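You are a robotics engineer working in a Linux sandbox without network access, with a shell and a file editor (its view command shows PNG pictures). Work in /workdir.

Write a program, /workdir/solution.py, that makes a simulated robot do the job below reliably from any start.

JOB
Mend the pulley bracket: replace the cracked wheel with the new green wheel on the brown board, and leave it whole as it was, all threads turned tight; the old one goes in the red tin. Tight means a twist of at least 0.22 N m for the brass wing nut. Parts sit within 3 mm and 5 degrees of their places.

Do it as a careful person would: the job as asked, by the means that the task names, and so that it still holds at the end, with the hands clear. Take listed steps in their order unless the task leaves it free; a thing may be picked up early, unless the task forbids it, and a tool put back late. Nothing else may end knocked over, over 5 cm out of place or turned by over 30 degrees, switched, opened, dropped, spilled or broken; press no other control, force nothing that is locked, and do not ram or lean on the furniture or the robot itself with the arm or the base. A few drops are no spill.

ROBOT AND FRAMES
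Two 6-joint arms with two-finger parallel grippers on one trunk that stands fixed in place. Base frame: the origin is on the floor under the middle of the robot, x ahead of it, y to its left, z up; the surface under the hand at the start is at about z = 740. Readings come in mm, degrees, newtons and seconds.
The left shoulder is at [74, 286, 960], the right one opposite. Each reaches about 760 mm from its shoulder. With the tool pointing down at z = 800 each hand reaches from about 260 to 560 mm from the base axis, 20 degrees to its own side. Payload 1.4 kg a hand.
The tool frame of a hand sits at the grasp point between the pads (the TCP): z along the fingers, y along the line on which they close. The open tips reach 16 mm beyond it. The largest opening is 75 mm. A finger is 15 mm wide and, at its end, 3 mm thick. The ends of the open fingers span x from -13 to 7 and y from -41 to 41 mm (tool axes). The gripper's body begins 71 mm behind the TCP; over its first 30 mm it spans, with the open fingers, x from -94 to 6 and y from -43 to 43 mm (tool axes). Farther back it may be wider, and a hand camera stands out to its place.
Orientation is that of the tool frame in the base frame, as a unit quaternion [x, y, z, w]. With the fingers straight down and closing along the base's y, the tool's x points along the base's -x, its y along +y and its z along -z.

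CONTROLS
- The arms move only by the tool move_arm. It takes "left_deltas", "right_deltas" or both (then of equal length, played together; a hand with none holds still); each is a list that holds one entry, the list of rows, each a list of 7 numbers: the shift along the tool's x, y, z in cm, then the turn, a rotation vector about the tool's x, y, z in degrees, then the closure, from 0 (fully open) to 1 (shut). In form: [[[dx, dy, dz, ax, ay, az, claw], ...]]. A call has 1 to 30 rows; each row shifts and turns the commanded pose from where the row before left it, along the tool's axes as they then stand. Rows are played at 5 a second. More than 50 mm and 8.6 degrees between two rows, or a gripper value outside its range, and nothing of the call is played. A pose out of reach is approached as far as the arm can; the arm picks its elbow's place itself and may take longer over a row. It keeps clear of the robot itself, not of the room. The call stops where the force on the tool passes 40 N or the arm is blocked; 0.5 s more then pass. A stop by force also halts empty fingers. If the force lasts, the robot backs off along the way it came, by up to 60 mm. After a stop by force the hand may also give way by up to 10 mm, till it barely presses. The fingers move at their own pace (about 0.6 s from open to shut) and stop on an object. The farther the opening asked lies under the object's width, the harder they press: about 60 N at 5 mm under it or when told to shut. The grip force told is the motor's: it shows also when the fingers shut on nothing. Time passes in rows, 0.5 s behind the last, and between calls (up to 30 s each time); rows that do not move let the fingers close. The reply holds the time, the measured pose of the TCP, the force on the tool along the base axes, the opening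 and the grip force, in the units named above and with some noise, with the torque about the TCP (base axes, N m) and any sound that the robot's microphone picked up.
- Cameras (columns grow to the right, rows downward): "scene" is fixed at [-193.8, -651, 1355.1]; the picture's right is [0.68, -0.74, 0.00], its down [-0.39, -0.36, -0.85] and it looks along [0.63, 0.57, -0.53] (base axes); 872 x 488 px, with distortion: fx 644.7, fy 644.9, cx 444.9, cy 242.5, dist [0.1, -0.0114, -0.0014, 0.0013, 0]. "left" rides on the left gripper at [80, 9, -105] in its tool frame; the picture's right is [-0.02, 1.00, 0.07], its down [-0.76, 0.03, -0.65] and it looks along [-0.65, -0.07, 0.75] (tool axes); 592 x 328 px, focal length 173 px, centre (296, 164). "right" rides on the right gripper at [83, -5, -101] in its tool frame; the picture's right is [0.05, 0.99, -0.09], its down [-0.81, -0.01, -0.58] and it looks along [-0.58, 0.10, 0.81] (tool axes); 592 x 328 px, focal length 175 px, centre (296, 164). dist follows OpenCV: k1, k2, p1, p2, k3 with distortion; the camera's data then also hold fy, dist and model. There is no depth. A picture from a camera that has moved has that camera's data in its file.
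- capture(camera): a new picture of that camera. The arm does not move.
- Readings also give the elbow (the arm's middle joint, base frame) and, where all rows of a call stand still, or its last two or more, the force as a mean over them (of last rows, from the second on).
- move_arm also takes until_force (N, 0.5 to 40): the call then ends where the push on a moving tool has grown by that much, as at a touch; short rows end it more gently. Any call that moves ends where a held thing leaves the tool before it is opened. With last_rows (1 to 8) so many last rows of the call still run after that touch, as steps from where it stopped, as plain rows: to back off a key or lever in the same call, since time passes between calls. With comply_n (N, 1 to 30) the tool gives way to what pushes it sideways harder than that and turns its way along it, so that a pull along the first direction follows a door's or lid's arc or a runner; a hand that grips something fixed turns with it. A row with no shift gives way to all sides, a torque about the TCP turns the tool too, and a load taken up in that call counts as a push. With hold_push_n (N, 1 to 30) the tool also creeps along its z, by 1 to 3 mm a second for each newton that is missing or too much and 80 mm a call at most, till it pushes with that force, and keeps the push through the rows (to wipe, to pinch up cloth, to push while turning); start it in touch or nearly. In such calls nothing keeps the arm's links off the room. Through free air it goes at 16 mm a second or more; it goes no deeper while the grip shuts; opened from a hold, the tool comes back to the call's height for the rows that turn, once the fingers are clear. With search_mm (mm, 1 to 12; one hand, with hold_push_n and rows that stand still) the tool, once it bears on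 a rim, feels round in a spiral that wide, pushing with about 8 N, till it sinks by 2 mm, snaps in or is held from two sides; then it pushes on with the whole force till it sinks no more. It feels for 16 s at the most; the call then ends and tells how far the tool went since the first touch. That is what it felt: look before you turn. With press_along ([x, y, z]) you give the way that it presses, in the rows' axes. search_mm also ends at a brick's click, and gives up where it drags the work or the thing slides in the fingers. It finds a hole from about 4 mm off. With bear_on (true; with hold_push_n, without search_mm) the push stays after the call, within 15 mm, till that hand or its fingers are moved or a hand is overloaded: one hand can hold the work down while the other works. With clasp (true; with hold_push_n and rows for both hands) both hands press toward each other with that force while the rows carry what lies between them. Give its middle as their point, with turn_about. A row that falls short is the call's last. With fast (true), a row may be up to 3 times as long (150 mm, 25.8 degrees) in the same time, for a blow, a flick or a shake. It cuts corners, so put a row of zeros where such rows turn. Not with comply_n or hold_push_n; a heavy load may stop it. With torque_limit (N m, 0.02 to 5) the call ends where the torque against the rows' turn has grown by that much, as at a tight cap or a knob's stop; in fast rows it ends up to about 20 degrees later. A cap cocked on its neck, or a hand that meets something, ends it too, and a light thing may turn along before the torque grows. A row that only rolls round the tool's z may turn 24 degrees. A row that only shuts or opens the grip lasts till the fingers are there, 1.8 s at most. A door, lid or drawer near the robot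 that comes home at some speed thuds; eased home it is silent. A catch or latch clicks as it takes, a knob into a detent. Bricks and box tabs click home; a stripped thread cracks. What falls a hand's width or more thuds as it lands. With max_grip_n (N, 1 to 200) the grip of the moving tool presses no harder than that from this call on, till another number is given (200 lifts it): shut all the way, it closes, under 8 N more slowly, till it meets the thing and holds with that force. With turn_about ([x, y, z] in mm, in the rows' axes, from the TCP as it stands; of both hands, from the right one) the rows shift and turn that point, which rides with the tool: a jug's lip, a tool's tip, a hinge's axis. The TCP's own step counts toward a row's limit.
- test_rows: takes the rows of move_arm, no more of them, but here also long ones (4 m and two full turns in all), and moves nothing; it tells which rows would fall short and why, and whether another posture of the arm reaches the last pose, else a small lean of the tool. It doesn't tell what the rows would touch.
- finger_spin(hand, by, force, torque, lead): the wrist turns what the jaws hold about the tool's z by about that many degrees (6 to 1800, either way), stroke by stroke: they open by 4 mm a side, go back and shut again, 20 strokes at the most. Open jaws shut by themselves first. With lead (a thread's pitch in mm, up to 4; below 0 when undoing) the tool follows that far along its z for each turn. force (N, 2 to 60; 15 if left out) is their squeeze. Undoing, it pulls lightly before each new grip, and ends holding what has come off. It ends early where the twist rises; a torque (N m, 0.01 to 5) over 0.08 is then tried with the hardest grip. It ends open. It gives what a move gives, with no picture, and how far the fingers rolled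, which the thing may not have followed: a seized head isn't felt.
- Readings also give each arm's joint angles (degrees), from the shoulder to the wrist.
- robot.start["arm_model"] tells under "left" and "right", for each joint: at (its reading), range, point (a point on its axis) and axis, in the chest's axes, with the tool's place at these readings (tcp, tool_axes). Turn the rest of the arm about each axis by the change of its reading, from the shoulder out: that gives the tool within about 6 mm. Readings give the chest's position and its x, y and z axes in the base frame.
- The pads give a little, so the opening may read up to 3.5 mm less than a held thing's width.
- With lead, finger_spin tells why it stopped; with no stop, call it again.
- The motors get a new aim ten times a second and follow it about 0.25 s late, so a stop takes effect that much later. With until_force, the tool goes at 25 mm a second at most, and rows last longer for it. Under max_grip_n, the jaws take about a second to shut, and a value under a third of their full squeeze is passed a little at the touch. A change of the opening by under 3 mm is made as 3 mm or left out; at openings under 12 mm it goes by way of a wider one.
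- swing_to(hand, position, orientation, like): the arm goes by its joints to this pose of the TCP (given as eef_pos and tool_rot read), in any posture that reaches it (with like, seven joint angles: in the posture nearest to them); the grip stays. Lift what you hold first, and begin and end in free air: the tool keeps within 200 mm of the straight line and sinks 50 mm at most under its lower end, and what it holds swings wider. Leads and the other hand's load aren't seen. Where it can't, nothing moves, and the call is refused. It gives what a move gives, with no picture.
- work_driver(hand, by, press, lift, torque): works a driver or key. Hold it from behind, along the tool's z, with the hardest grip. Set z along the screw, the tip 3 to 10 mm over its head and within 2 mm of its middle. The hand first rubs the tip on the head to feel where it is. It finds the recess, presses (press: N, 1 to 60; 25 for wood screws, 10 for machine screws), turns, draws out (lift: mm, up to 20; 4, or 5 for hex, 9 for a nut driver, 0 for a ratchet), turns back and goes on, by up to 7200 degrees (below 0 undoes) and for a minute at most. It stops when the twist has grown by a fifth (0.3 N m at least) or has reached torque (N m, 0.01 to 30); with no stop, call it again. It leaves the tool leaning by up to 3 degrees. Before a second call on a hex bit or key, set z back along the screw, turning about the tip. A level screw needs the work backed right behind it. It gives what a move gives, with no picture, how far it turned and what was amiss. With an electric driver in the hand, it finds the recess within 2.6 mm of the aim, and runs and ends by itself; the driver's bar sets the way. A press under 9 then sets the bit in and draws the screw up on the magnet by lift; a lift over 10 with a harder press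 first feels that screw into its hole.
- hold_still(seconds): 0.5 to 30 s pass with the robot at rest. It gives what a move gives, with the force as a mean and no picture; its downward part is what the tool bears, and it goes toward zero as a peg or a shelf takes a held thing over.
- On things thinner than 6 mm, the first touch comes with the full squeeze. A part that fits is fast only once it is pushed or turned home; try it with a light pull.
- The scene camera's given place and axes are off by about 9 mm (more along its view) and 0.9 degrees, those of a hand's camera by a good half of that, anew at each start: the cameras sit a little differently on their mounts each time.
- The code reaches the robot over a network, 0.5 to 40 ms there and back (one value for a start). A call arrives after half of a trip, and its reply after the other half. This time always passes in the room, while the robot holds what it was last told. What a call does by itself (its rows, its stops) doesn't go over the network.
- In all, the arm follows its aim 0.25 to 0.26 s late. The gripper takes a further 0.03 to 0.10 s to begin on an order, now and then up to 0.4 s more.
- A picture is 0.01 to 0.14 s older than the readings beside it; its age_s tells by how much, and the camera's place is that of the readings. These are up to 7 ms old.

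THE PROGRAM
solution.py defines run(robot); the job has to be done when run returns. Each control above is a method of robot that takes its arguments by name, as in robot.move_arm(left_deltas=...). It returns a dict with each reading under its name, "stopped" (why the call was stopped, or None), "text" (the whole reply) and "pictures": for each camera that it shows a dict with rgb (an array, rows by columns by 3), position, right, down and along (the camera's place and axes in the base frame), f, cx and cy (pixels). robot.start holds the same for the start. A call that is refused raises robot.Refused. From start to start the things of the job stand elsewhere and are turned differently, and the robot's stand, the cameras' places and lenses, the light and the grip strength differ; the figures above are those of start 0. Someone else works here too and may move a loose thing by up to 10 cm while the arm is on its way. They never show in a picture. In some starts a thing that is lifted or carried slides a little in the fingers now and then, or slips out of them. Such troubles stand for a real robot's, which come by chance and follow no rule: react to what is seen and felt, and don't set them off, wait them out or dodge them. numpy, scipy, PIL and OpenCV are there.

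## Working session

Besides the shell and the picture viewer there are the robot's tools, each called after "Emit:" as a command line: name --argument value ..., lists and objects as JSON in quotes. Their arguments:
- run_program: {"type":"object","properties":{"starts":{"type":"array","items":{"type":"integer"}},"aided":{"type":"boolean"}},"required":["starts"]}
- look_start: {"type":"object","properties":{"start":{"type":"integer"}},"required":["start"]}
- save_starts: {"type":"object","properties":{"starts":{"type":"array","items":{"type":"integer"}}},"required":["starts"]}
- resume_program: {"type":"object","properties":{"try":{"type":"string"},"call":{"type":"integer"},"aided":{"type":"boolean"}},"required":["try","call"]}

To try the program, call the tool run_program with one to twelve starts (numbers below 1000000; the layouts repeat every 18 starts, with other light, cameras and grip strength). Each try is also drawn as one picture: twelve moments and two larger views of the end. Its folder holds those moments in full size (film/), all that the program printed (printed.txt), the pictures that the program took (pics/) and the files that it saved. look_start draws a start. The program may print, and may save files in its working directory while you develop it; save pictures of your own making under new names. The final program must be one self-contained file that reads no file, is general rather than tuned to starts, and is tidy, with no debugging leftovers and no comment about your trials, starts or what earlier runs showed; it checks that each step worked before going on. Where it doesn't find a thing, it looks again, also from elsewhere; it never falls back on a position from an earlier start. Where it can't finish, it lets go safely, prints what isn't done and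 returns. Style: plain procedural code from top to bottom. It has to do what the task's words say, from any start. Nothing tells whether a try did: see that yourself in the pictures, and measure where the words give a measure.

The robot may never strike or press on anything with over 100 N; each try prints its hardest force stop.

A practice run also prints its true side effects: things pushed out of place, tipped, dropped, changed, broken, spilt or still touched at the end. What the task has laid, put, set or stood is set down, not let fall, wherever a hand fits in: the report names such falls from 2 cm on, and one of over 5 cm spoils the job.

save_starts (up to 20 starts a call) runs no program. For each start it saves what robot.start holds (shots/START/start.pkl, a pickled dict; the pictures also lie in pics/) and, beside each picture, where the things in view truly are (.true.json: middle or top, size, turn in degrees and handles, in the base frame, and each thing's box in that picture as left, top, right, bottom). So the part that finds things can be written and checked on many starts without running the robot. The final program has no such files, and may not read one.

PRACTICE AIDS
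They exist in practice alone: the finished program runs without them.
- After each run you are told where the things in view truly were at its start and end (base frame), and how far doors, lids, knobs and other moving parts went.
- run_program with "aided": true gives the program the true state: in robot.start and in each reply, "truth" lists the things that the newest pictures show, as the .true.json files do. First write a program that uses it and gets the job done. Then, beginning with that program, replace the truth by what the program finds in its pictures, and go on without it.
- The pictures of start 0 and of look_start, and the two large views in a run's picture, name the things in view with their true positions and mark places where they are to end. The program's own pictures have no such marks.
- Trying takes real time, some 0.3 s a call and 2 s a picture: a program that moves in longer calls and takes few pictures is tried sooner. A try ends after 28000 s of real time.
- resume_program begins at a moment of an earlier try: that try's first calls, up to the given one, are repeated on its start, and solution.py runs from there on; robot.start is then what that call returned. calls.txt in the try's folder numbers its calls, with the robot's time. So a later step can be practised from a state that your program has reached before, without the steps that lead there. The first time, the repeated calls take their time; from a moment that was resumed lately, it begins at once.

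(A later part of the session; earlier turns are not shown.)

Emit:
run_program --starts '[998,999,1000,1001,1002,1003,1004,1005,1006,1007,1008,1009]'

```text
start 998: the program ran to its end; ended at 709 s after 520 calls; force stops 0; side effects: none; picture: runs/028_start998/film.png
truly, at the start (base frame, mm): green wheel middle [455.0, 168.0, 768.0], turned -87.0 degrees; green wheel middle [458.0, 102.0, 768.0], turned -87.0 degrees; green wheel middle [479.0, -275.0, 762.0], turned 173.0 degrees; green wheel middle [464.0, -30.0, 768.0], turned -87.0 degrees; keeper bar middle [460.0, 69.0, 781.0], turned -87.0 degrees; brass wing nut middle [453.0, 224.0, 795.0], turned -87.0 degrees; thread cap middle [453.0, 224.0, 818.0], turned -87.0 degrees; brass wing nut middle [467.0, -86.0, 795.0], turned -87.0 degrees; thread cap middle [467.0, -86.0, 818.0], turned -87.0 degrees; cracked wheel middle [461.0, 36.0, 768.0], turned -87.0 degrees; red tin top [398.0, 396.0, 758.0], turned 101.0 degrees; red tin middle [398.0, 396.0, 769.0], turned 101.0 degrees; washing line bracket middle [460.0, 69.0, 789.0], turned -87.0 degrees; brown board middle [420.0, 67.0, 753.0], turned -87.0 degrees; pulley bracket leaflet middle [665.0, 93.0, 878.0], turned -93.0 degrees; hall door middle [-14.0, -712.0, 1005.0], turned to 0.0 degrees (shut 0.0, open 100.0)
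truly, at the end (base frame, mm): green wheel middle [455.0, 168.0, 768.0], turned -87.0 degrees; green wheel middle [458.0, 102.0, 768.0], turned -87.0 degrees; green wheel middle [461.0, 35.0, 768.0], turned -149.0 degrees; green wheel middle [464.0, -30.0, 768.0], turned -87.0 degrees; keeper bar middle [460.0, 68.0, 781.0], turned -87.0 degrees; brass wing nut middle [452.0, 223.0, 795.0], turned 168.0 degrees; thread cap middle [452.0, 223.0, 818.0], turned -100.0 degrees; brass wing nut middle [467.0, -86.0, 795.0], turned 30.0 degrees; thread cap middle [467.0, -86.0, 818.0], turned -64.0 degrees; cracked wheel middle [398.0, 394.0, 766.0], turned -41.0 degrees; red tin top [398.0, 396.0, 758.0], turned 101.0 degrees; red tin middle [398.0, 396.0, 769.0], turned 101.0 degrees; washing line bracket middle [460.0, 69.0, 789.0], turned -87.0 degrees; brown board middle [420.0, 67.0, 753.0], turned -87.0 degrees; pulley bracket leaflet middle [665.0, 93.0, 878.0], turned -93.0 degrees
truly, parts that move: hall door turns from 0 (shut) to 100 (open) degrees: 0 at the start, 0 to 0 on the way, 0 at the end

start 999: the program ran to its end; ended at 762 s after 574 calls; force stops 0; side effects: none; picture: runs/028_start999/film.png
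truly, at the start (base frame, mm): green wheel middle [464.0, 154.0, 762.0], turned -90.0 degrees; green wheel middle [464.0, 88.0, 762.0], turned -90.0 degrees; green wheel middle [538.0, -216.0, 754.0], turned -116.0 degrees; green wheel middle [463.0, -44.0, 762.0], turned -90.0 degrees; keeper bar middle [463.0, 55.0, 775.0], turned -90.0 degrees; brass wing nut middle [464.0, 210.0, 789.0], turned -90.0 degrees; thread cap middle [464.0, 210.0, 812.0], turned -90.0 degrees; brass wing nut middle [463.0, -100.0, 789.0], turned -90.0 degrees; thread cap middle [463.0, -100.0, 812.0], turned -90.0 degrees; cracked wheel middle [463.0, 22.0, 762.0], turned -90.0 degrees; red tin top [426.0, 403.0, 752.0], turned 14.0 degrees; washing line bracket middle [463.0, 55.0, 783.0], turned -90.0 degrees; brown board middle [423.0, 55.0, 747.0], turned -90.0 degrees; red tin middle [426.0, 403.0, 763.0], turned 14.0 degrees; pulley bracket leaflet middle [655.0, 83.0, 872.0], turned -89.0 degrees; hall door middle [-49.0, -701.0, 999.0], turned to 0.0 degrees (shut 0.0, open 100.0)
truly, at the end (base frame, mm): green wheel middle [464.0, 154.0, 762.0], turned -90.0 degrees; green wheel middle [463.0, 88.0, 762.0], turned -90.0 degrees; green wheel middle [463.0, 22.0, 762.0], turned -78.0 degrees; green wheel middle [463.0, -44.0, 762.0], turned -90.0 degrees; keeper bar middle [464.0, 56.0, 775.0], turned -90.0 degrees; brass wing nut middle [464.0, 210.0, 789.0], turned 168.0 degrees; thread cap middle [464.0, 210.0, 812.0], turned -101.0 degrees; brass wing nut middle [463.0, -100.0, 789.0], turned 27.0 degrees; thread cap middle [463.0, -100.0, 812.0], turned -67.0 degrees; cracked wheel middle [426.0, 404.0, 760.0], turned -16.0 degrees; red tin top [427.0, 403.0,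 752.0], turned 14.0 degrees; red tin middle [427.0, 403.0, 763.0], turned 14.0 degrees; washing line bracket middle [463.0, 55.0, 783.0], turned -90.0 degrees; brown board middle [423.0, 55.0, 747.0], turned -90.0 degrees; pulley bracket leaflet middle [655.0, 83.0, 872.0], turned -89.0 degrees
truly, parts that move: hall door turns from 0 (shut) to 100 (open) degrees: 0 at the start, 0 to 0 on the way, 0 at the end

start 1000: the program ran to its end; ended at 705 s after 528 calls; force stops 0; side effects: none; picture: runs/028_start1000/film.png
truly, at the start (base frame, mm): green wheel middle [451.0, 174.0, 757.0], turned -76.0 degrees; green wheel middle [468.0, 110.0, 757.0], turned -76.0 degrees; green wheel middle [547.0, -268.0, 751.0], turned -103.0 degrees; green wheel middle [500.0, -18.0, 757.0], turned -76.0 degrees; keeper bar middle [476.0, 78.0, 771.0], turned -76.0 degrees; brass wing nut middle [438.0, 228.0, 785.0], turned -76.0 degrees; thread cap middle [438.0, 228.0, 808.0], turned -76.0 degrees; brass wing nut middle [514.0, -72.0, 785.0], turned -76.0 degrees; thread cap middle [514.0, -72.0, 808.0], turned -76.0 degrees; cracked wheel middle [484.0, 46.0, 757.0], turned -76.0 degrees; red tin top [353.0, 405.0, 747.0], turned -35.0 degrees; washing line bracket middle [476.0, 78.0, 778.0], turned -76.0 degrees; brown board middle [437.0, 68.0, 742.0], turned -76.0 degrees; red tin middle [353.0, 405.0, 758.0], turned -35.0 degrees; pulley bracket leaflet middle [667.0, 101.0, 868.0], turned -78.0 degrees
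truly, at the end (base frame, mm): green wheel middle [451.0, 174.0, 757.0], turned -76.0 degrees; green wheel middle [467.0, 110.0, 757.0], turned -76.0 degrees; green wheel middle [483.0, 46.0, 757.0], turned -67.0 degrees; green wheel middle [500.0, -18.0, 757.0], turned -76.0 degrees; keeper bar middle [475.0, 78.0, 771.0], turned -76.0 degrees; brass wing nut middle [437.0, 228.0, 785.0], turned 169.0 degrees; thread cap middle [437.0, 228.0, 808.0], turned -100.0 degrees; brass wing nut middle [513.0, -73.0, 785.0], turned 28.0 degrees; thread cap middle [513.0, -73.0, 808.0], turned -63.0 degrees; cracked wheel middle [352.0, 404.0, 755.0], turned 0.0 degrees; red tin top [353.0, 405.0, 747.0], turned -35.0 degrees; red tin middle [353.0, 405.0, 758.0], turned -35.0 degrees; washing line bracket middle [475.0, 78.0, 778.0], turned -76.0 degrees; brown board middle [437.0, 68.0, 742.0], turned -76.0 degrees; pulley bracket leaflet middle [667.0, 101.0, 868.0], turned -78.0 degrees
truly, parts that move: hall door lever turns from 0 (shut) to 40 (open) degrees: -0 at the start, -0 to -0 on the way, -0 at the end

start 1001: the program ran to its end; ended at 732 s after 556 calls; force stops 0; side effects: none; picture: runs/028_start1001/film.png
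truly, at the start (base frame, mm): green wheel middle [484.0, 6.0, 769.0], turned -103.0 degrees; green wheel middle [470.0, -58.0, 769.0], turned -103.0 degrees; green wheel middle [321.0, -408.0, 763.0], turned 89.0 degrees; green wheel middle [441.0, -187.0, 769.0], turned -103.0 degrees; keeper bar middle [462.0, -91.0, 783.0], turned -103.0 degrees; brass wing nut middle [496.0, 61.0, 797.0], turned -103.0 degrees; thread cap middle [496.0, 61.0, 820.0], turned -103.0 degrees; brass wing nut middle [429.0, -242.0, 797.0], turned -103.0 degrees; thread cap middle [429.0, -242.0, 820.0], turned -103.0 degrees; cracked wheel middle [455.0, -123.0, 769.0], turned -103.0 degrees; red tin top [534.0, 236.0, 759.0], turned -115.0 degrees; brown board middle [423.0, -82.0, 754.0], turned -103.0 degrees; washing line bracket middle [462.0, -91.0, 790.0], turned -103.0 degrees; red tin middle [534.0, 236.0, 770.0], turned -115.0 degrees; pulley bracket leaflet middle [659.0, -100.0, 880.0], turned -101.0 degrees
truly, at the end (base frame, mm): green wheel middle [484.0, 6.0, 769.0], turned -103.0 degrees; green wheel middle [470.0, -58.0, 769.0], turned -103.0 degrees; green wheel middle [455.0, -123.0, 769.0], turned 135.0 degrees; green wheel middle [440.0, -187.0, 769.0], turned -103.0 degrees; keeper bar middle [463.0, -90.0, 783.0], turned -102.0 degrees; brass wing nut middle [497.0, 61.0, 797.0], turned 149.0 degrees; thread cap middle [497.0, 61.0, 820.0], turned -122.0 degrees; brass wing nut middle [428.0, -242.0, 797.0], turned 9.0 degrees; thread cap middle [428.0, -242.0, 820.0], turned -77.0 degrees; cracked wheel middle [532.0, 236.0, 767.0], turned -82.0 degrees; red tin middle [534.0, 236.0, 770.0], turned -115.0 degrees; washing line bracket middle [462.0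, -91.0, 790.0], turned -103.0 degrees; brown board middle [423.0, -82.0, 754.0], turned -103.0 degrees; pulley bracket leaflet middle [659.0, -100.0, 880.0], turned -101.0 degrees

start 1002: the program ran to its end; ended at 728 s after 554 calls; force stops 0; side effects: none; picture: runs/028_start1002/film.png
truly, at the start (base frame, mm): green wheel middle [486.0, 74.0, 760.0], turned -93.0 degrees; green wheel middle [483.0, 8.0, 760.0], turned -93.0 degrees; green wheel middle [437.0, -354.0, 754.0], turned 151.0 degrees; green wheel middle [477.0, -124.0, 760.0], turned -93.0 degrees; keeper bar middle [482.0, -25.0, 773.0], turned -93.0 degrees; brass wing nut middle [489.0, 130.0, 787.0], turned -93.0 degrees; thread cap middle [489.0, 130.0, 810.0], turned -93.0 degrees; brass wing nut middle [474.0, -180.0, 787.0], turned -93.0 degrees; thread cap middle [474.0, -180.0, 810.0], turned -93.0 degrees; cracked wheel middle [480.0, -58.0, 760.0], turned -93.0 degrees; red tin top [451.0, 310.0, 750.0], turned 161.0 degrees; washing line bracket middle [482.0, -25.0, 781.0], turned -93.0 degrees; brown board middle [442.0, -23.0, 745.0], turned -93.0 degrees; red tin middle [451.0, 310.0, 761.0], turned 161.0 degrees; hall door middle [-63.0, -758.0, 997.0], turned to 0.0 degrees (shut 0.0, open 100.0)
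truly, at the end (base frame, mm): green wheel middle [487.0, 74.0, 760.0], turned -93.0 degrees; green wheel middle [483.0, 8.0, 760.0], turned -93.0 degrees; green wheel middle [480.0, -58.0, 760.0], turned -171.0 degrees; green wheel middle [477.0, -124.0, 760.0], turned -93.0 degrees; keeper bar middle [482.0, -24.0, 773.0], turned -93.0 degrees; brass wing nut middle [490.0, 130.0, 787.0], turned 158.0 degrees; thread cap middle [490.0, 130.0, 810.0], turned -112.0 degrees; brass wing nut middle [474.0, -180.0, 787.0], turned 14.0 degrees; thread cap middle [474.0, -180.0, 810.0], turned -76.0 degrees; cracked wheel middle [452.0, 310.0, 758.0], turned -27.0 degrees; red tin middle [452.0, 310.0, 761.0], turned 161.0 degrees; washing line bracket middle [482.0, -25.0, 781.0], turned -93.0 degrees; brown board middle [442.0, -23.0, 745.0], turned -93.0 degrees; pulley bracket leaflet middle [673.0, -63.0, 870.0], turned -95.0 degrees
truly, parts that move: hall door turns from 0 (shut) to 100 (open) degrees: 0 at the start, 0 to 0 on the way, 0 at the end

start 1003: the program ran to its end; ended at 899 s after 613 calls; force stops 0; side effects: none; picture: runs/028_start1003/film.png
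truly, at the start (base frame, mm): green wheel middle [519.0, 25.0, 772.0], turned -102.0 degrees; green wheel middle [505.0, -39.0, 772.0], turned -102.0 degrees; green wheel middle [426.0, -414.0, 766.0], turned 28.0 degrees; green wheel middle [477.0, -168.0, 772.0], turned -102.0 degrees; keeper bar middle [498.0, -71.0, 785.0], turned -102.0 degrees; brass wing nut middle [531.0, 80.0, 799.0], turned -102.0 degrees; thread cap middle [531.0, 80.0, 822.0], turned -102.0 degrees; brass wing nut middle [465.0, -223.0, 799.0], turned -102.0 degrees; thread cap middle [465.0, -223.0, 822.0], turned -102.0 degrees; cracked wheel middle [491.0, -104.0, 772.0], turned -102.0 degrees; red tin top [538.0, 250.0, 762.0], turned 2.0 degrees; brown board middle [459.0, -63.0, 757.0], turned -102.0 degrees; washing line bracket middle [498.0, -71.0, 793.0], turned -102.0 degrees; pulley bracket leaflet middle [672.0, -141.0, 882.0], turned -103.0 degrees; red tin middle [538.0, 250.0, 773.0], turned 2.0 degrees
truly, at the end (base frame, mm): green wheel middle [519.0, 26.0, 772.0], turned -102.0 degrees; green wheel middle [505.0, -39.0, 772.0], turned -102.0 degrees; green wheel middle [490.0, -104.0, 772.0], turned 70.0 degrees; green wheel middle [476.0, -168.0, 772.0], turned -102.0 degrees; keeper bar middle [498.0, -70.0, 785.0], turned -103.0 degrees; brass wing nut middle [531.0, 80.0, 799.0], turned 157.0 degrees; thread cap middle [531.0, 80.0, 822.0], turned -159.0 degrees; brass wing nut middle [464.0, -222.0, 799.0], turned 9.0 degrees; thread cap middle [464.0, -222.0, 822.0], turned -80.0 degrees; cracked wheel middle [537.0, 250.0, 770.0], turned -91.0 degrees; red tin top [538.0, 249.0, 762.0], turned 2.0 degrees; red tin middle [538.0, 249.0, 773.0], turned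 2.0 degrees; washing line bracket middle [497.0, -71.0, 793.0], turned -102.0 degrees; brown board middle [459.0, -63.0, 757.0], turned -102.0 degrees; pulley bracket leaflet middle [672.0, -141.0, 882.0], turned -103.0 degrees
truly, parts that move: hall door lever turns from 0 (shut) to 40 (open) degrees: -0 at the start, -0 to -0 on the way, -0 at the end

start 1004: the program ran to its end; ended at 721 s after 527 calls; force stops 0; side effects: none; picture: runs/028_start1004/film.png
truly, at the start (base frame, mm): green wheel middle [489.0, 66.0, 771.0], turned -99.0 degrees; green wheel middle [478.0, 1.0, 771.0], turned -99.0 degrees; green wheel middle [526.0, -367.0, 757.0], turned -95.0 degrees; green wheel middle [457.0, -129.0, 771.0], turned -99.0 degrees; keeper bar middle [473.0, -31.0, 785.0], turned -99.0 degrees; brass wing nut middle [498.0, 121.0, 799.0], turned -99.0 degrees; thread cap middle [498.0, 121.0, 821.0], turned -99.0 degrees; brass wing nut middle [448.0, -184.0, 799.0], turned -99.0 degrees; thread cap middle [448.0, -184.0, 821.0], turned -99.0 degrees; cracked wheel middle [467.0, -64.0, 771.0], turned -99.0 degrees; red tin top [508.0, 326.0, 761.0], turned -56.0 degrees; washing line bracket middle [473.0, -31.0, 792.0], turned -99.0 degrees; brown board middle [433.0, -25.0, 756.0], turned -99.0 degrees; red tin middle [508.0, 326.0, 772.0], turned -56.0 degrees; pulley bracket leaflet middle [679.0, -23.0, 882.0], turned -94.0 degrees
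truly, at the end (base frame, mm): green wheel middle [489.0, 66.0, 771.0], turned -99.0 degrees; green wheel middle [478.0, 1.0, 771.0], turned -99.0 degrees; green wheel middle [467.0, -64.0, 771.0], turned -54.0 degrees; green wheel middle [456.0, -129.0, 771.0], turned -99.0 degrees; keeper bar middle [473.0, -32.0, 785.0], turned -100.0 degrees; brass wing nut middle [498.0, 122.0, 799.0], turned 158.0 degrees; thread cap middle [498.0, 122.0, 821.0], turned -115.0 degrees; brass wing nut middle [447.0, -184.0, 799.0], turned 16.0 degrees; thread cap middle [447.0, -184.0, 821.0], turned -74.0 degrees; cracked wheel middle [507.0, 327.0, 769.0], turned -28.0 degrees; red tin middle [508.0, 326.0, 772.0], turned -56.0 degrees; washing line bracket middle [472.0, -31.0, 792.0], turned -99.0 degrees; brown board middle [433.0, -25.0, 756.0], turned -99.0 degrees; pulley bracket leaflet middle [679.0, -23.0, 882.0], turned -94.0 degrees

start 1005: the program ran to its end; ended at 720 s after 543 calls; force stops 0; side effects: none; picture: runs/028_start1005/film.png
truly, at the start (base frame, mm): green wheel middle [455.0, 102.0, 767.0], turned -85.0 degrees; green wheel middle [460.0, 36.0, 767.0], turned -85.0 degrees; green wheel middle [498.0, -330.0, 761.0], turned -131.0 degrees; green wheel middle [471.0, -96.0, 767.0], turned -85.0 degrees; keeper bar middle [463.0, 3.0, 781.0], turned -85.0 degrees; brass wing nut middle [450.0, 158.0, 795.0], turned -85.0 degrees; thread cap middle [450.0, 158.0, 818.0], turned -85.0 degrees; brass wing nut middle [476.0, -151.0, 795.0], turned -85.0 degrees; thread cap middle [476.0, -151.0, 818.0], turned -85.0 degrees; cracked wheel middle [465.0, -30.0, 767.0], turned -85.0 degrees; red tin top [411.0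, 316.0, 757.0], turned -82.0 degrees; washing line bracket middle [463.0, 3.0, 788.0], turned -85.0 degrees; brown board middle [423.0, 0.0, 752.0], turned -85.0 degrees; red tin middle [411.0, 316.0, 768.0], turned -82.0 degrees; pulley bracket leaflet middle [663.0, 66.0, 878.0], turned -81.0 degrees
truly, at the end (base frame, mm): green wheel middle [455.0, 102.0, 767.0], turned -85.0 degrees; green wheel middle [460.0, 36.0, 767.0], turned -85.0 degrees; green wheel middle [466.0, -29.0, 767.0], turned -93.0 degrees; green wheel middle [471.0, -95.0, 767.0], turned -85.0 degrees; keeper bar middle [463.0, 4.0, 781.0], turned -85.0 degrees; brass wing nut middle [450.0, 158.0, 795.0], turned 160.0 degrees; thread cap middle [450.0, 158.0, 818.0], turned -110.0 degrees; brass wing nut middle [475.0, -151.0, 795.0], turned 19.0 degrees; thread cap middle [475.0, -151.0, 818.0], turned -70.0 degrees; cracked wheel middle [410.0, 316.0, 765.0], turned -38.0 degrees; red tin top [411.0, 316.0, 757.0], turned -82.0 degrees; red tin middle [411.0, 316.0, 768.0], turned -82.0 degrees; washing line bracket middle [463.0, 3.0, 788.0], turned -85.0 degrees; brown board middle [423.0, 0.0, 752.0], turned -85.0 degrees; pulley bracket leaflet middle [663.0, 66.0, 878.0], turned -81.0 degrees
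truly, parts that move: hall door lever turns from 0 (shut) to 40 (open) degrees: -0 at the start, -0 to -0 on the way, -0 at the end

start 1006: the program ran to its end; ended at 788 s after 574 calls; force stops 0; side effects: none; picture: runs/028_start1006/film.png
truly, at the start (base frame, mm): green wheel middle [508.0, -14.0, 754.0], turned -89.0 degrees; green wheel middle [509.0, -80.0, 754.0], turned -89.0 degrees; green wheel middle [635.0, -392.0, 740.0], turned -119.0 degrees; green wheel middle [512.0, -212.0, 754.0], turned -89.0 degrees; keeper bar middle [510.0, -113.0, 767.0], turned -89.0 degrees; brass wing nut middle [507.0, 42.0, 781.0], turned -89.0 degrees; thread cap middle [507.0, 42.0, 804.0], turned -89.0 degrees; brass wing nut middle [514.0, -268.0, 781.0], turned -89.0 degrees; thread cap middle [514.0, -268.0, 804.0], turned -89.0 degrees; cracked wheel middle [511.0, -146.0, 754.0], turned -89.0 degrees; red tin top [487.0, 237.0, 744.0], turned -88.0 degrees; red tin middle [487.0, 237.0, 755.0], turned -88.0 degrees; hall door middle [19.0, -883.0, 991.0], turned to 0.0 degrees (shut 0.0, open 100.0)
truly, at the end (base frame, mm): green wheel middle [508.0, -14.0, 754.0], turned -89.0 degrees; green wheel middle [509.0, -80.0, 754.0], turned -89.0 degrees; green wheel middle [511.0, -146.0, 754.0], turned -94.0 degrees; green wheel middle [512.0, -212.0, 754.0], turned -89.0 degrees; keeper bar middle [510.0, -114.0, 767.0], turned -89.0 degrees; brass wing nut middle [506.0, 42.0, 781.0], turned 147.0 degrees; thread cap middle [506.0, 42.0, 804.0], turned -130.0 degrees; brass wing nut middle [513.0, -268.0, 781.0], turned -177.0 degrees; thread cap middle [513.0, -268.0, 804.0], turned -85.0 degrees; cracked wheel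 middle [492.0, 238.0, 752.0], turned -44.0 degrees; red tin middle [487.0, 237.0, 755.0], turned -88.0 degrees; washing line bracket middle [510.0, -113.0, 775.0], turned -89.0 degrees; brown board middle [470.0, -114.0, 739.0], turned -89.0 degrees; pulley bracket leaflet middle [710.0, -94.0, 864.0], turned -87.0 degrees
truly, parts that move: hall door turns from 0 (shut) to 100 (open) degrees: 0 at the start, 0 to 0 on the way, 0 at the end

start 1007: the program ran to its end; ended at 718 s after 532 calls; force stops 0; side effects: none; picture: runs/028_start1007/film.png
truly, at the start (base frame, mm): green wheel middle [489.0, 124.0, 752.0], turned -81.0 degrees; green wheel middle [499.0, 59.0, 752.0], turned -81.0 degrees; green wheel middle [543.0, -292.0, 746.0], turned 160.0 degrees; green wheel middle [520.0, -71.0, 752.0], turned -81.0 degrees; keeper bar middle [504.0, 26.0, 766.0], turned -81.0 degrees; brass wing nut middle [480.0, 179.0, 780.0], turned -81.0 degrees; thread cap middle [480.0, 179.0, 802.0], turned -81.0 degrees; brass wing nut middle [529.0, -127.0, 780.0], turned -81.0 degrees; thread cap middle [529.0, -127.0, 802.0], turned -81.0 degrees; cracked wheel middle [510.0, -6.0, 752.0], turned -81.0 degrees; red tin top [428.0, 369.0, 742.0], turned -61.0 degrees; washing line bracket middle [504.0, 26.0, 773.0], turned -81.0 degrees; red tin middle [428.0, 369.0, 753.0], turned -61.0 degrees; brown board middle [465.0, 20.0, 737.0], turned -81.0 degrees; pulley bracket leaflet middle [682.0, 76.0, 863.0], turned -82.0 degrees; hall door middle [121.0, -803.0, 989.0], turned to 0.0 degrees (shut 0.0, open 100.0)
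truly, at the end (base frame, mm): green wheel middle [489.0, 124.0, 752.0], turned -81.0 degrees; green wheel middle [499.0, 59.0, 752.0], turned -81.0 degrees; green wheel middle [509.0, -6.0, 752.0], turned -167.0 degrees; green wheel middle [519.0, -71.0, 752.0], turned -81.0 degrees; keeper bar middle [505.0, 26.0, 766.0], turned -81.0 degrees; brass wing nut middle [480.0, 179.0, 780.0], turned 166.0 degrees; thread cap middle [480.0, 179.0, 802.0], turned -105.0 degrees; brass wing nut middle [528.0, -127.0, 780.0], turned 21.0 degrees; thread cap middle [528.0, -127.0, 802.0], turned -69.0 degrees; cracked wheel middle [428.0, 369.0, 750.0], turned -19.0 degrees; red tin middle [428.0, 369.0, 753.0], turned -61.0 degrees; washing line bracket middle [504.0, 26.0, 773.0], turned -81.0 degrees; brown board middle [465.0, 20.0, 737.0], turned -81.0 degrees; pulley bracket leaflet middle [682.0, 76.0, 863.0], turned -82.0 degrees
truly, parts that move: hall door turns from 0 (shut) to 100 (open) degrees: 0 at the start, 0 to 0 on the way, 0 at the end

start 1008: the program ran to its end; ended at 756 s after 566 calls; force stops 0; side effects: none; picture: runs/028_start1008/film.png
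truly, at the start (base frame, mm): green wheel middle [496.0, -67.0, 762.0], turned -96.0 degrees; green wheel middle [490.0, -133.0, 762.0], turned -96.0 degrees; green wheel middle [503.0, -438.0, 756.0], turned -116.0 degrees; green wheel middle [477.0, -264.0, 762.0], turned -96.0 degrees; keeper bar middle [487.0, -165.0, 775.0], turned -96.0 degrees; brass wing nut middle [502.0, -11.0, 789.0], turned -96.0 degrees; thread cap middle [502.0, -11.0, 812.0], turned -96.0 degrees; brass wing nut middle [471.0, -320.0, 789.0], turned -96.0 degrees; thread cap middle [471.0, -320.0, 812.0], turned -96.0 degrees; cracked wheel middle [483.0, -198.0, 762.0], turned -96.0 degrees; red tin top [483.0, 184.0, 752.0], turned 38.0 degrees; brown board middle [447.0, -161.0, 747.0], turned -96.0 degrees; washing line bracket middle [487.0, -165.0, 783.0], turned -96.0 degrees; red tin middle [483.0, 184.0, 763.0], turned 38.0 degrees; pulley bracket leaflet middle [692.0, -174.0, 872.0], turned -100.0 degrees
truly, at the end (base frame, mm): green wheel middle [497.0, -67.0, 762.0], turned -96.0 degrees; green wheel middle [490.0, -132.0, 762.0], turned -96.0 degrees; green wheel middle [483.0, -198.0, 762.0], turned -89.0 degrees; green wheel middle [476.0, -264.0, 762.0], turned -96.0 degrees; keeper bar middle [488.0, -166.0, 775.0], turned -96.0 degrees; brass wing nut middle [503.0, -11.0, 789.0], turned 144.0 degrees; thread cap middle [503.0, -11.0, 812.0], turned -130.0 degrees; brass wing nut middle [471.0, -319.0, 789.0], turned -1.0 degrees; thread cap middle [471.0, -319.0, 812.0], turned -99.0 degrees; cracked wheel middle [485.0, 183.0, 760.0], turned -67.0 degrees; red tin top [484.0, 184.0, 752.0], turned 38.0 degrees; red tin middle [484.0, 184.0, 763.0],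 turned 38.0 degrees; washing line bracket middle [487.0, -165.0, 783.0], turned -96.0 degrees; brown board middle [447.0, -161.0, 747.0], turned -96.0 degrees; pulley bracket leaflet middle [692.0, -174.0, 872.0], turned -100.0 degrees

start 1009: the program ran to its end; ended at 808 s after 625 calls; force stops 0; side effects: none; picture: runs/028_start1009/film.png
truly, at the start (base frame, mm): green wheel middle [528.0, -55.0, 756.0], turned -100.0 degrees; green wheel middle [516.0, -120.0, 756.0], turned -100.0 degrees; green wheel middle [499.0, -508.0, 750.0], turned -98.0 degrees; green wheel middle [492.0, -250.0, 756.0], turned -100.0 degrees; keeper bar middle [510.0, -152.0, 770.0], turned -100.0 degrees; brass wing nut middle [538.0, 0.0, 784.0], turned -100.0 degrees; thread cap middle [538.0, 0.0, 807.0], turned -100.0 degrees; brass wing nut middle [482.0, -305.0, 784.0], turned -100.0 degrees; thread cap middle [482.0, -305.0, 807.0], turned -100.0 degrees; cracked wheel middle [504.0, -185.0, 756.0], turned -100.0 degrees; red tin top [529.0, 200.0, 746.0], turned -166.0 degrees; brown board middle [470.0, -145.0, 741.0], turned -100.0 degrees; washing line bracket middle [510.0, -152.0, 777.0], turned -100.0 degrees; red tin middle [529.0, 200.0, 757.0], turned -166.0 degrees
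truly, at the end (base frame, mm): green wheel middle [528.0, -55.0, 756.0], turned -101.0 degrees; green wheel middle [516.0, -120.0, 756.0], turned -101.0 degrees; green wheel middle [504.0, -185.0, 756.0], turned -57.0 degrees; green wheel middle [491.0, -249.0, 756.0], turned -101.0 degrees; keeper bar middle [510.0, -151.0, 770.0], turned -101.0 degrees; brass wing nut middle [538.0, 0.0, 784.0], turned 146.0 degrees; thread cap middle [538.0, 0.0, 807.0], turned -120.0 degrees; brass wing nut middle [481.0, -304.0, 784.0], turned -2.0 degrees; thread cap middle [481.0, -304.0, 807.0], turned -91.0 degrees; cracked wheel middle [530.0, 202.0, 754.0], turned -71.0 degrees; red tin top [529.0, 200.0, 746.0], turned -166.0 degrees; red tin middle [529.0, 200.0, 757.0], turned -166.0 degrees; washing line bracket middle [510.0, -152.0, 777.0], turned -101.0 degrees; brown board middle [470.0, -145.0, 741.0], turned -100.0 degrees; pulley bracket leaflet middle [725.0, -137.0, 867.0], turned -106.0 degrees
```

```bash
cd /workdir; md5sum solution.py dev/final_028.py; ls runs/028_start1006 runs/028_start1006/film; ls runs/028_start1006/pics | head -6; sed -n 1,4p runs/028_start1006/calls.txt | cut -c1-250; cat runs/028_*/printed.txt | head; grep -c -i -E "stop|left the" runs/028_*/calls.txt | tr '\n' ' '; f=$(ls runs/028_start1006/pics/*.json | tail -1); cut -c1-400 $f | head -20; cat tmp/tq.py
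```

```text
a262f6d14317dc0fd76395430d55cf35  solution.py
a262f6d14317dc0fd76395430d55cf35  dev/final_028.py
runs/028_start1006:
calls.txt
film
film.png
pics
printed.txt
solution.py

runs/028_start1006/film:
00_0s.png
01_43s.png
02_79s.png
03_103s.png
04_129s.png
05_181s.png
06_235s.png
07_334s.png
08_416s.png
09_516s.png
10_716s.png
11_788s.png
000_left.json
000_left.png
000_right.json
000_right.png
000_scene.json
000_scene.png
1 2.5 s move_arm
2 2.6 s capture
3 5.2 s move_arm
4 5.2 s capture
runs/028_start1000/calls.txt:0 runs/028_start1001/calls.txt:0 runs/028_start1002/calls.txt:0 runs/028_start1003/calls.txt:0 runs/028_start1004/calls.txt:0 runs/028_start1005/calls.txt:0 runs/028_start1006/calls.txt:0 runs/028_start1007/calls.txt:0 runs/028_start1008/calls.txt:0 runs/028_start1009/calls.txt:0 runs/028_start998/calls.txt:0 runs/028_start999/calls.txt:0 {"position": [410.6, 99.5, 920.1], "right": [0.5283, 0.8488, -0.02], "down": [0.4751, -0.2762, 0.8355], "along": [0.7036, -0.4509, -0.5492], "f": 182.1, "cx": 296.0, "cy": 164.0, "age_s": 0.035}
import re,sys,glob
for run in sys.argv[1:]:
    out=[];k=0;n=0
    for l in open(f'/workdir/runs/{run}/log.txt'):
        l=l.replace('np.float64','')
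        if 'tighten the' in l: k=int('left' in l); out.append('\n== '+run+l[-12:-1]); n=0
        elif 'gripped' in l:
            n+=1
            if n<5: out.append('\n grip op'+l.split()[-1]+' '+l.split()[0]+': ')
        elif '  tighten' in l and n<5:
            m=re.search(r'tighten (\S+) \[(.*?)\] .* (\S+) op (\S+)',l); y=re.findall(r'-?\d+\.\d',m[2]); 
            out.append('%d/%d/%d'%(float(m[1]),round(float(y[min(k,len(y)-1)])),round(100*float(m[3]))))
    print(' '.join(out))
```

View /workdir/runs/028_start1006/film.png

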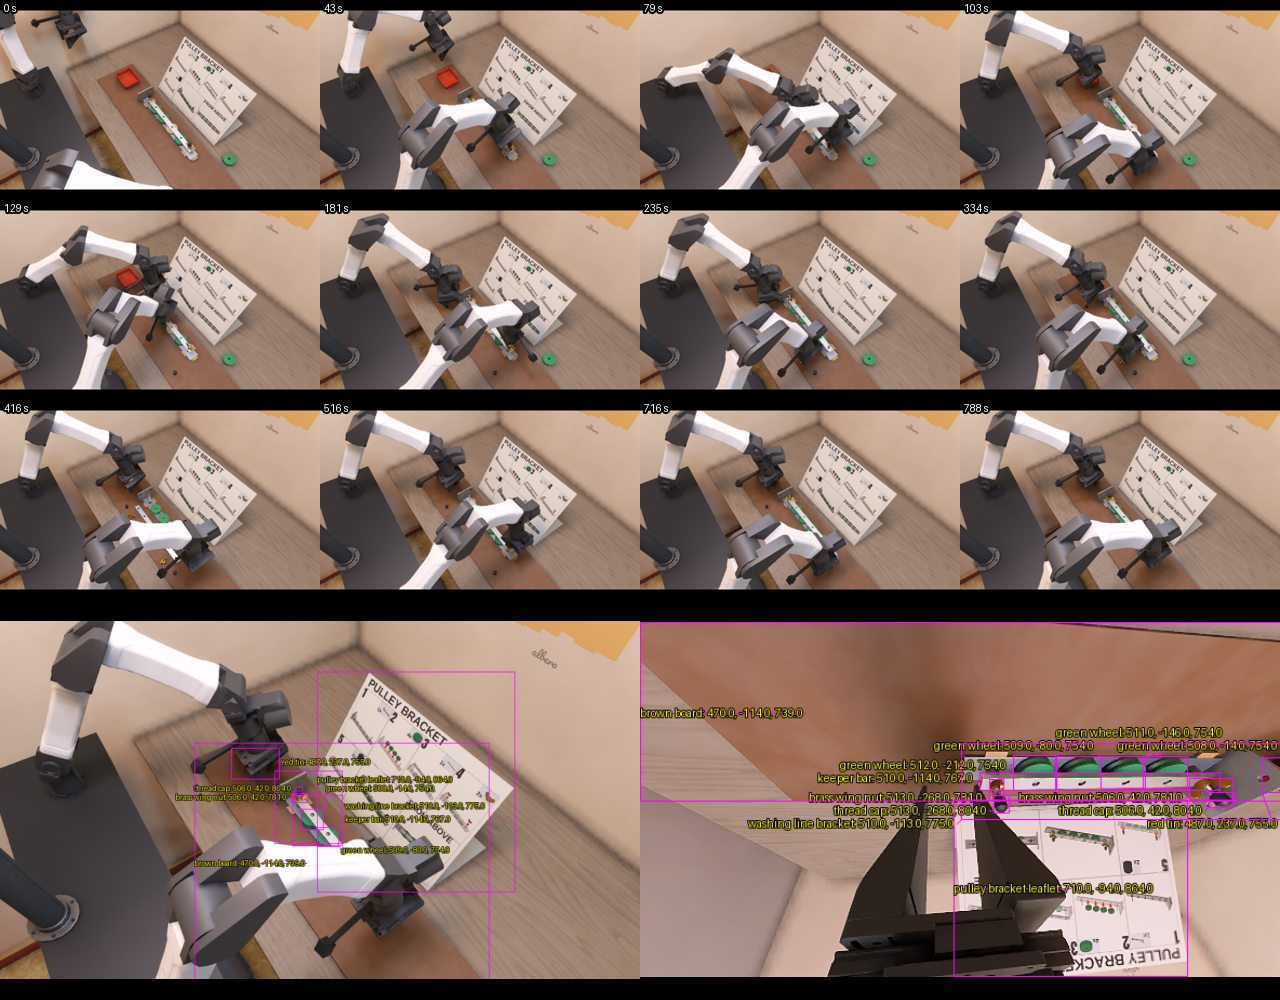

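```bash
cd /workdir && cat > tmp/p1.py <<'E'
import sys,glob,json
for r in sys.argv[1:]:
    d=glob.glob('/workdir/runs/'+r)[0]
    caps=[l.split() for l in open(d+'/calls.txt') if 'capture' in l]
    fs=sorted([f for f in glob.glob(d+'/pics/*.png') if int(f.split('/')[-1].split('_')[0])>0],key=lambda f:int(f.split('/')[-1].split('_')[0]))
    s='';p=None;n=0;out=[]
    for i,f in enumerate(fs):
        h=f.split('_')[-1][0]
        if h!=p and p: out.append('%s%d'%(p,n)); n=0
        p=h;n+=1
    out.append('%s%d'%(p,n))
    print(r,len(fs),' '.join(out).replace('l1 r1 ','.'))
E
python3 tmp/p1.py $(ls runs | grep ^028)
```

```text
028_start1000 118 l3 r3 l4 r6 l2 r3 l2 r2 l3 r9 l10 r1 ....l8 r6 .....l1 r13 l12 r6 l6
028_start1001 120 l3 r3 l4 r6 l2 r3 l2 r2 l3 r9 l10 r1 ....l8 r6 .....l1 r13 l12 r8 l6
028_start1002 122 l3 r3 l4 r6 l2 r3 l2 r2 l3 r9 l10 r1 ....l8 r6 .......l1 r13 l12 r6 l6
028_start1003 145 l4 r5 l4 r6 l2 r7 l2 r2 l18 r9 l10 r1 ....l8 r6 .....l1 r13 l12 r11 l6
028_start1004 118 l3 r3 l4 r6 l2 r3 l2 r2 l3 r9 l10 r1 ....l8 r6 .....l1 r13 l12 r6 l6
028_start1005 118 l3 r3 l4 r6 l2 r3 l2 r2 l3 r9 l10 r1 ....l8 r6 .....l1 r13 l12 r6 l6
028_start1006 123 l3 r3 l4 r6 l2 r3 l2 r2 l3 r9 l10 r1 ....l8 r6 .....l1 r13 l12 r6 l11
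028_start1007 118 l3 r3 l4 r6 l2 r3 l2 r2 l3 r9 l10 r1 ....l8 r6 .....l1 r13 l12 r6 l6
028_start1008 123 l3 r3 l4 r6 l2 r3 l2 r2 l3 r9 l10 r1 ....l1 r5 l7 r6 .....l1 r13 l12 r6 l6
028_start1009 129 l3 r3 l4 r6 l2 r3 l2 r2 l3 r9 l10 r1 ....l1 r5 l7 r6 .....l1 r13 l16 r6 l8
028_start998 118 l3 r3 l4 r6 l2 r3 l2 r2 l3 r9 l10 r1 ....l8 r6 .....l1 r13 l12 r6 l6
028_start999 128 l3 r3 l4 r6 l2 r3 l2 r2 l3 r9 l10 r1 ....l8 r7 l1 r6 .....l1 r13 l12 r8 l6
```

```bash
cd /workdir && md5sum solution.py dev/final_028.py && wc solution.py && python3 dev/lint.py; ls; ls -d runs/* 2>/dev/null | tail -20; cat tmp/p1.py
```

```text
a262f6d14317dc0fd76395430d55cf35  solution.py
a262f6d14317dc0fd76395430d55cf35  dev/final_028.py
 1818 10036 79087 solution.py
1819 lines 79087 chars
undefined []
dev
pics
runs
shots
solution.py
start0
tmp
runs/026_start39
runs/026_start40
runs/026_start42
runs/026_start43
runs/027_start41
runs/027_start44
runs/027_start47
runs/027_start49
runs/028_start1000
runs/028_start1001
runs/028_start1002
runs/028_start1003
runs/028_start1004
runs/028_start1005
runs/028_start1006
runs/028_start1007
runs/028_start1008
runs/028_start1009
runs/028_start998
runs/028_start999
import sys,glob,json
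for r in sys.argv[1:]:
    d=glob.glob('/workdir/runs/'+r)[0]
    caps=[l.split() for l in open(d+'/calls.txt') if 'capture' in l]
    fs=sorted([f for f in glob.glob(d+'/pics/*.png') if int(f.split('/')[-1].split('_')[0])>0],key=lambda f:int(f.split('/')[-1].split('_')[0]))
    s='';p=None;n=0;out=[]
    for i,f in enumerate(fs):
        h=f.split('_')[-1][0]
        if h!=p and p: out.append('%s%d'%(p,n)); n=0
        p=h;n+=1
    out.append('%s%d'%(p,n))
    print(r,len(fs),' '.join(out).replace('l1 r1 ','.'))
```

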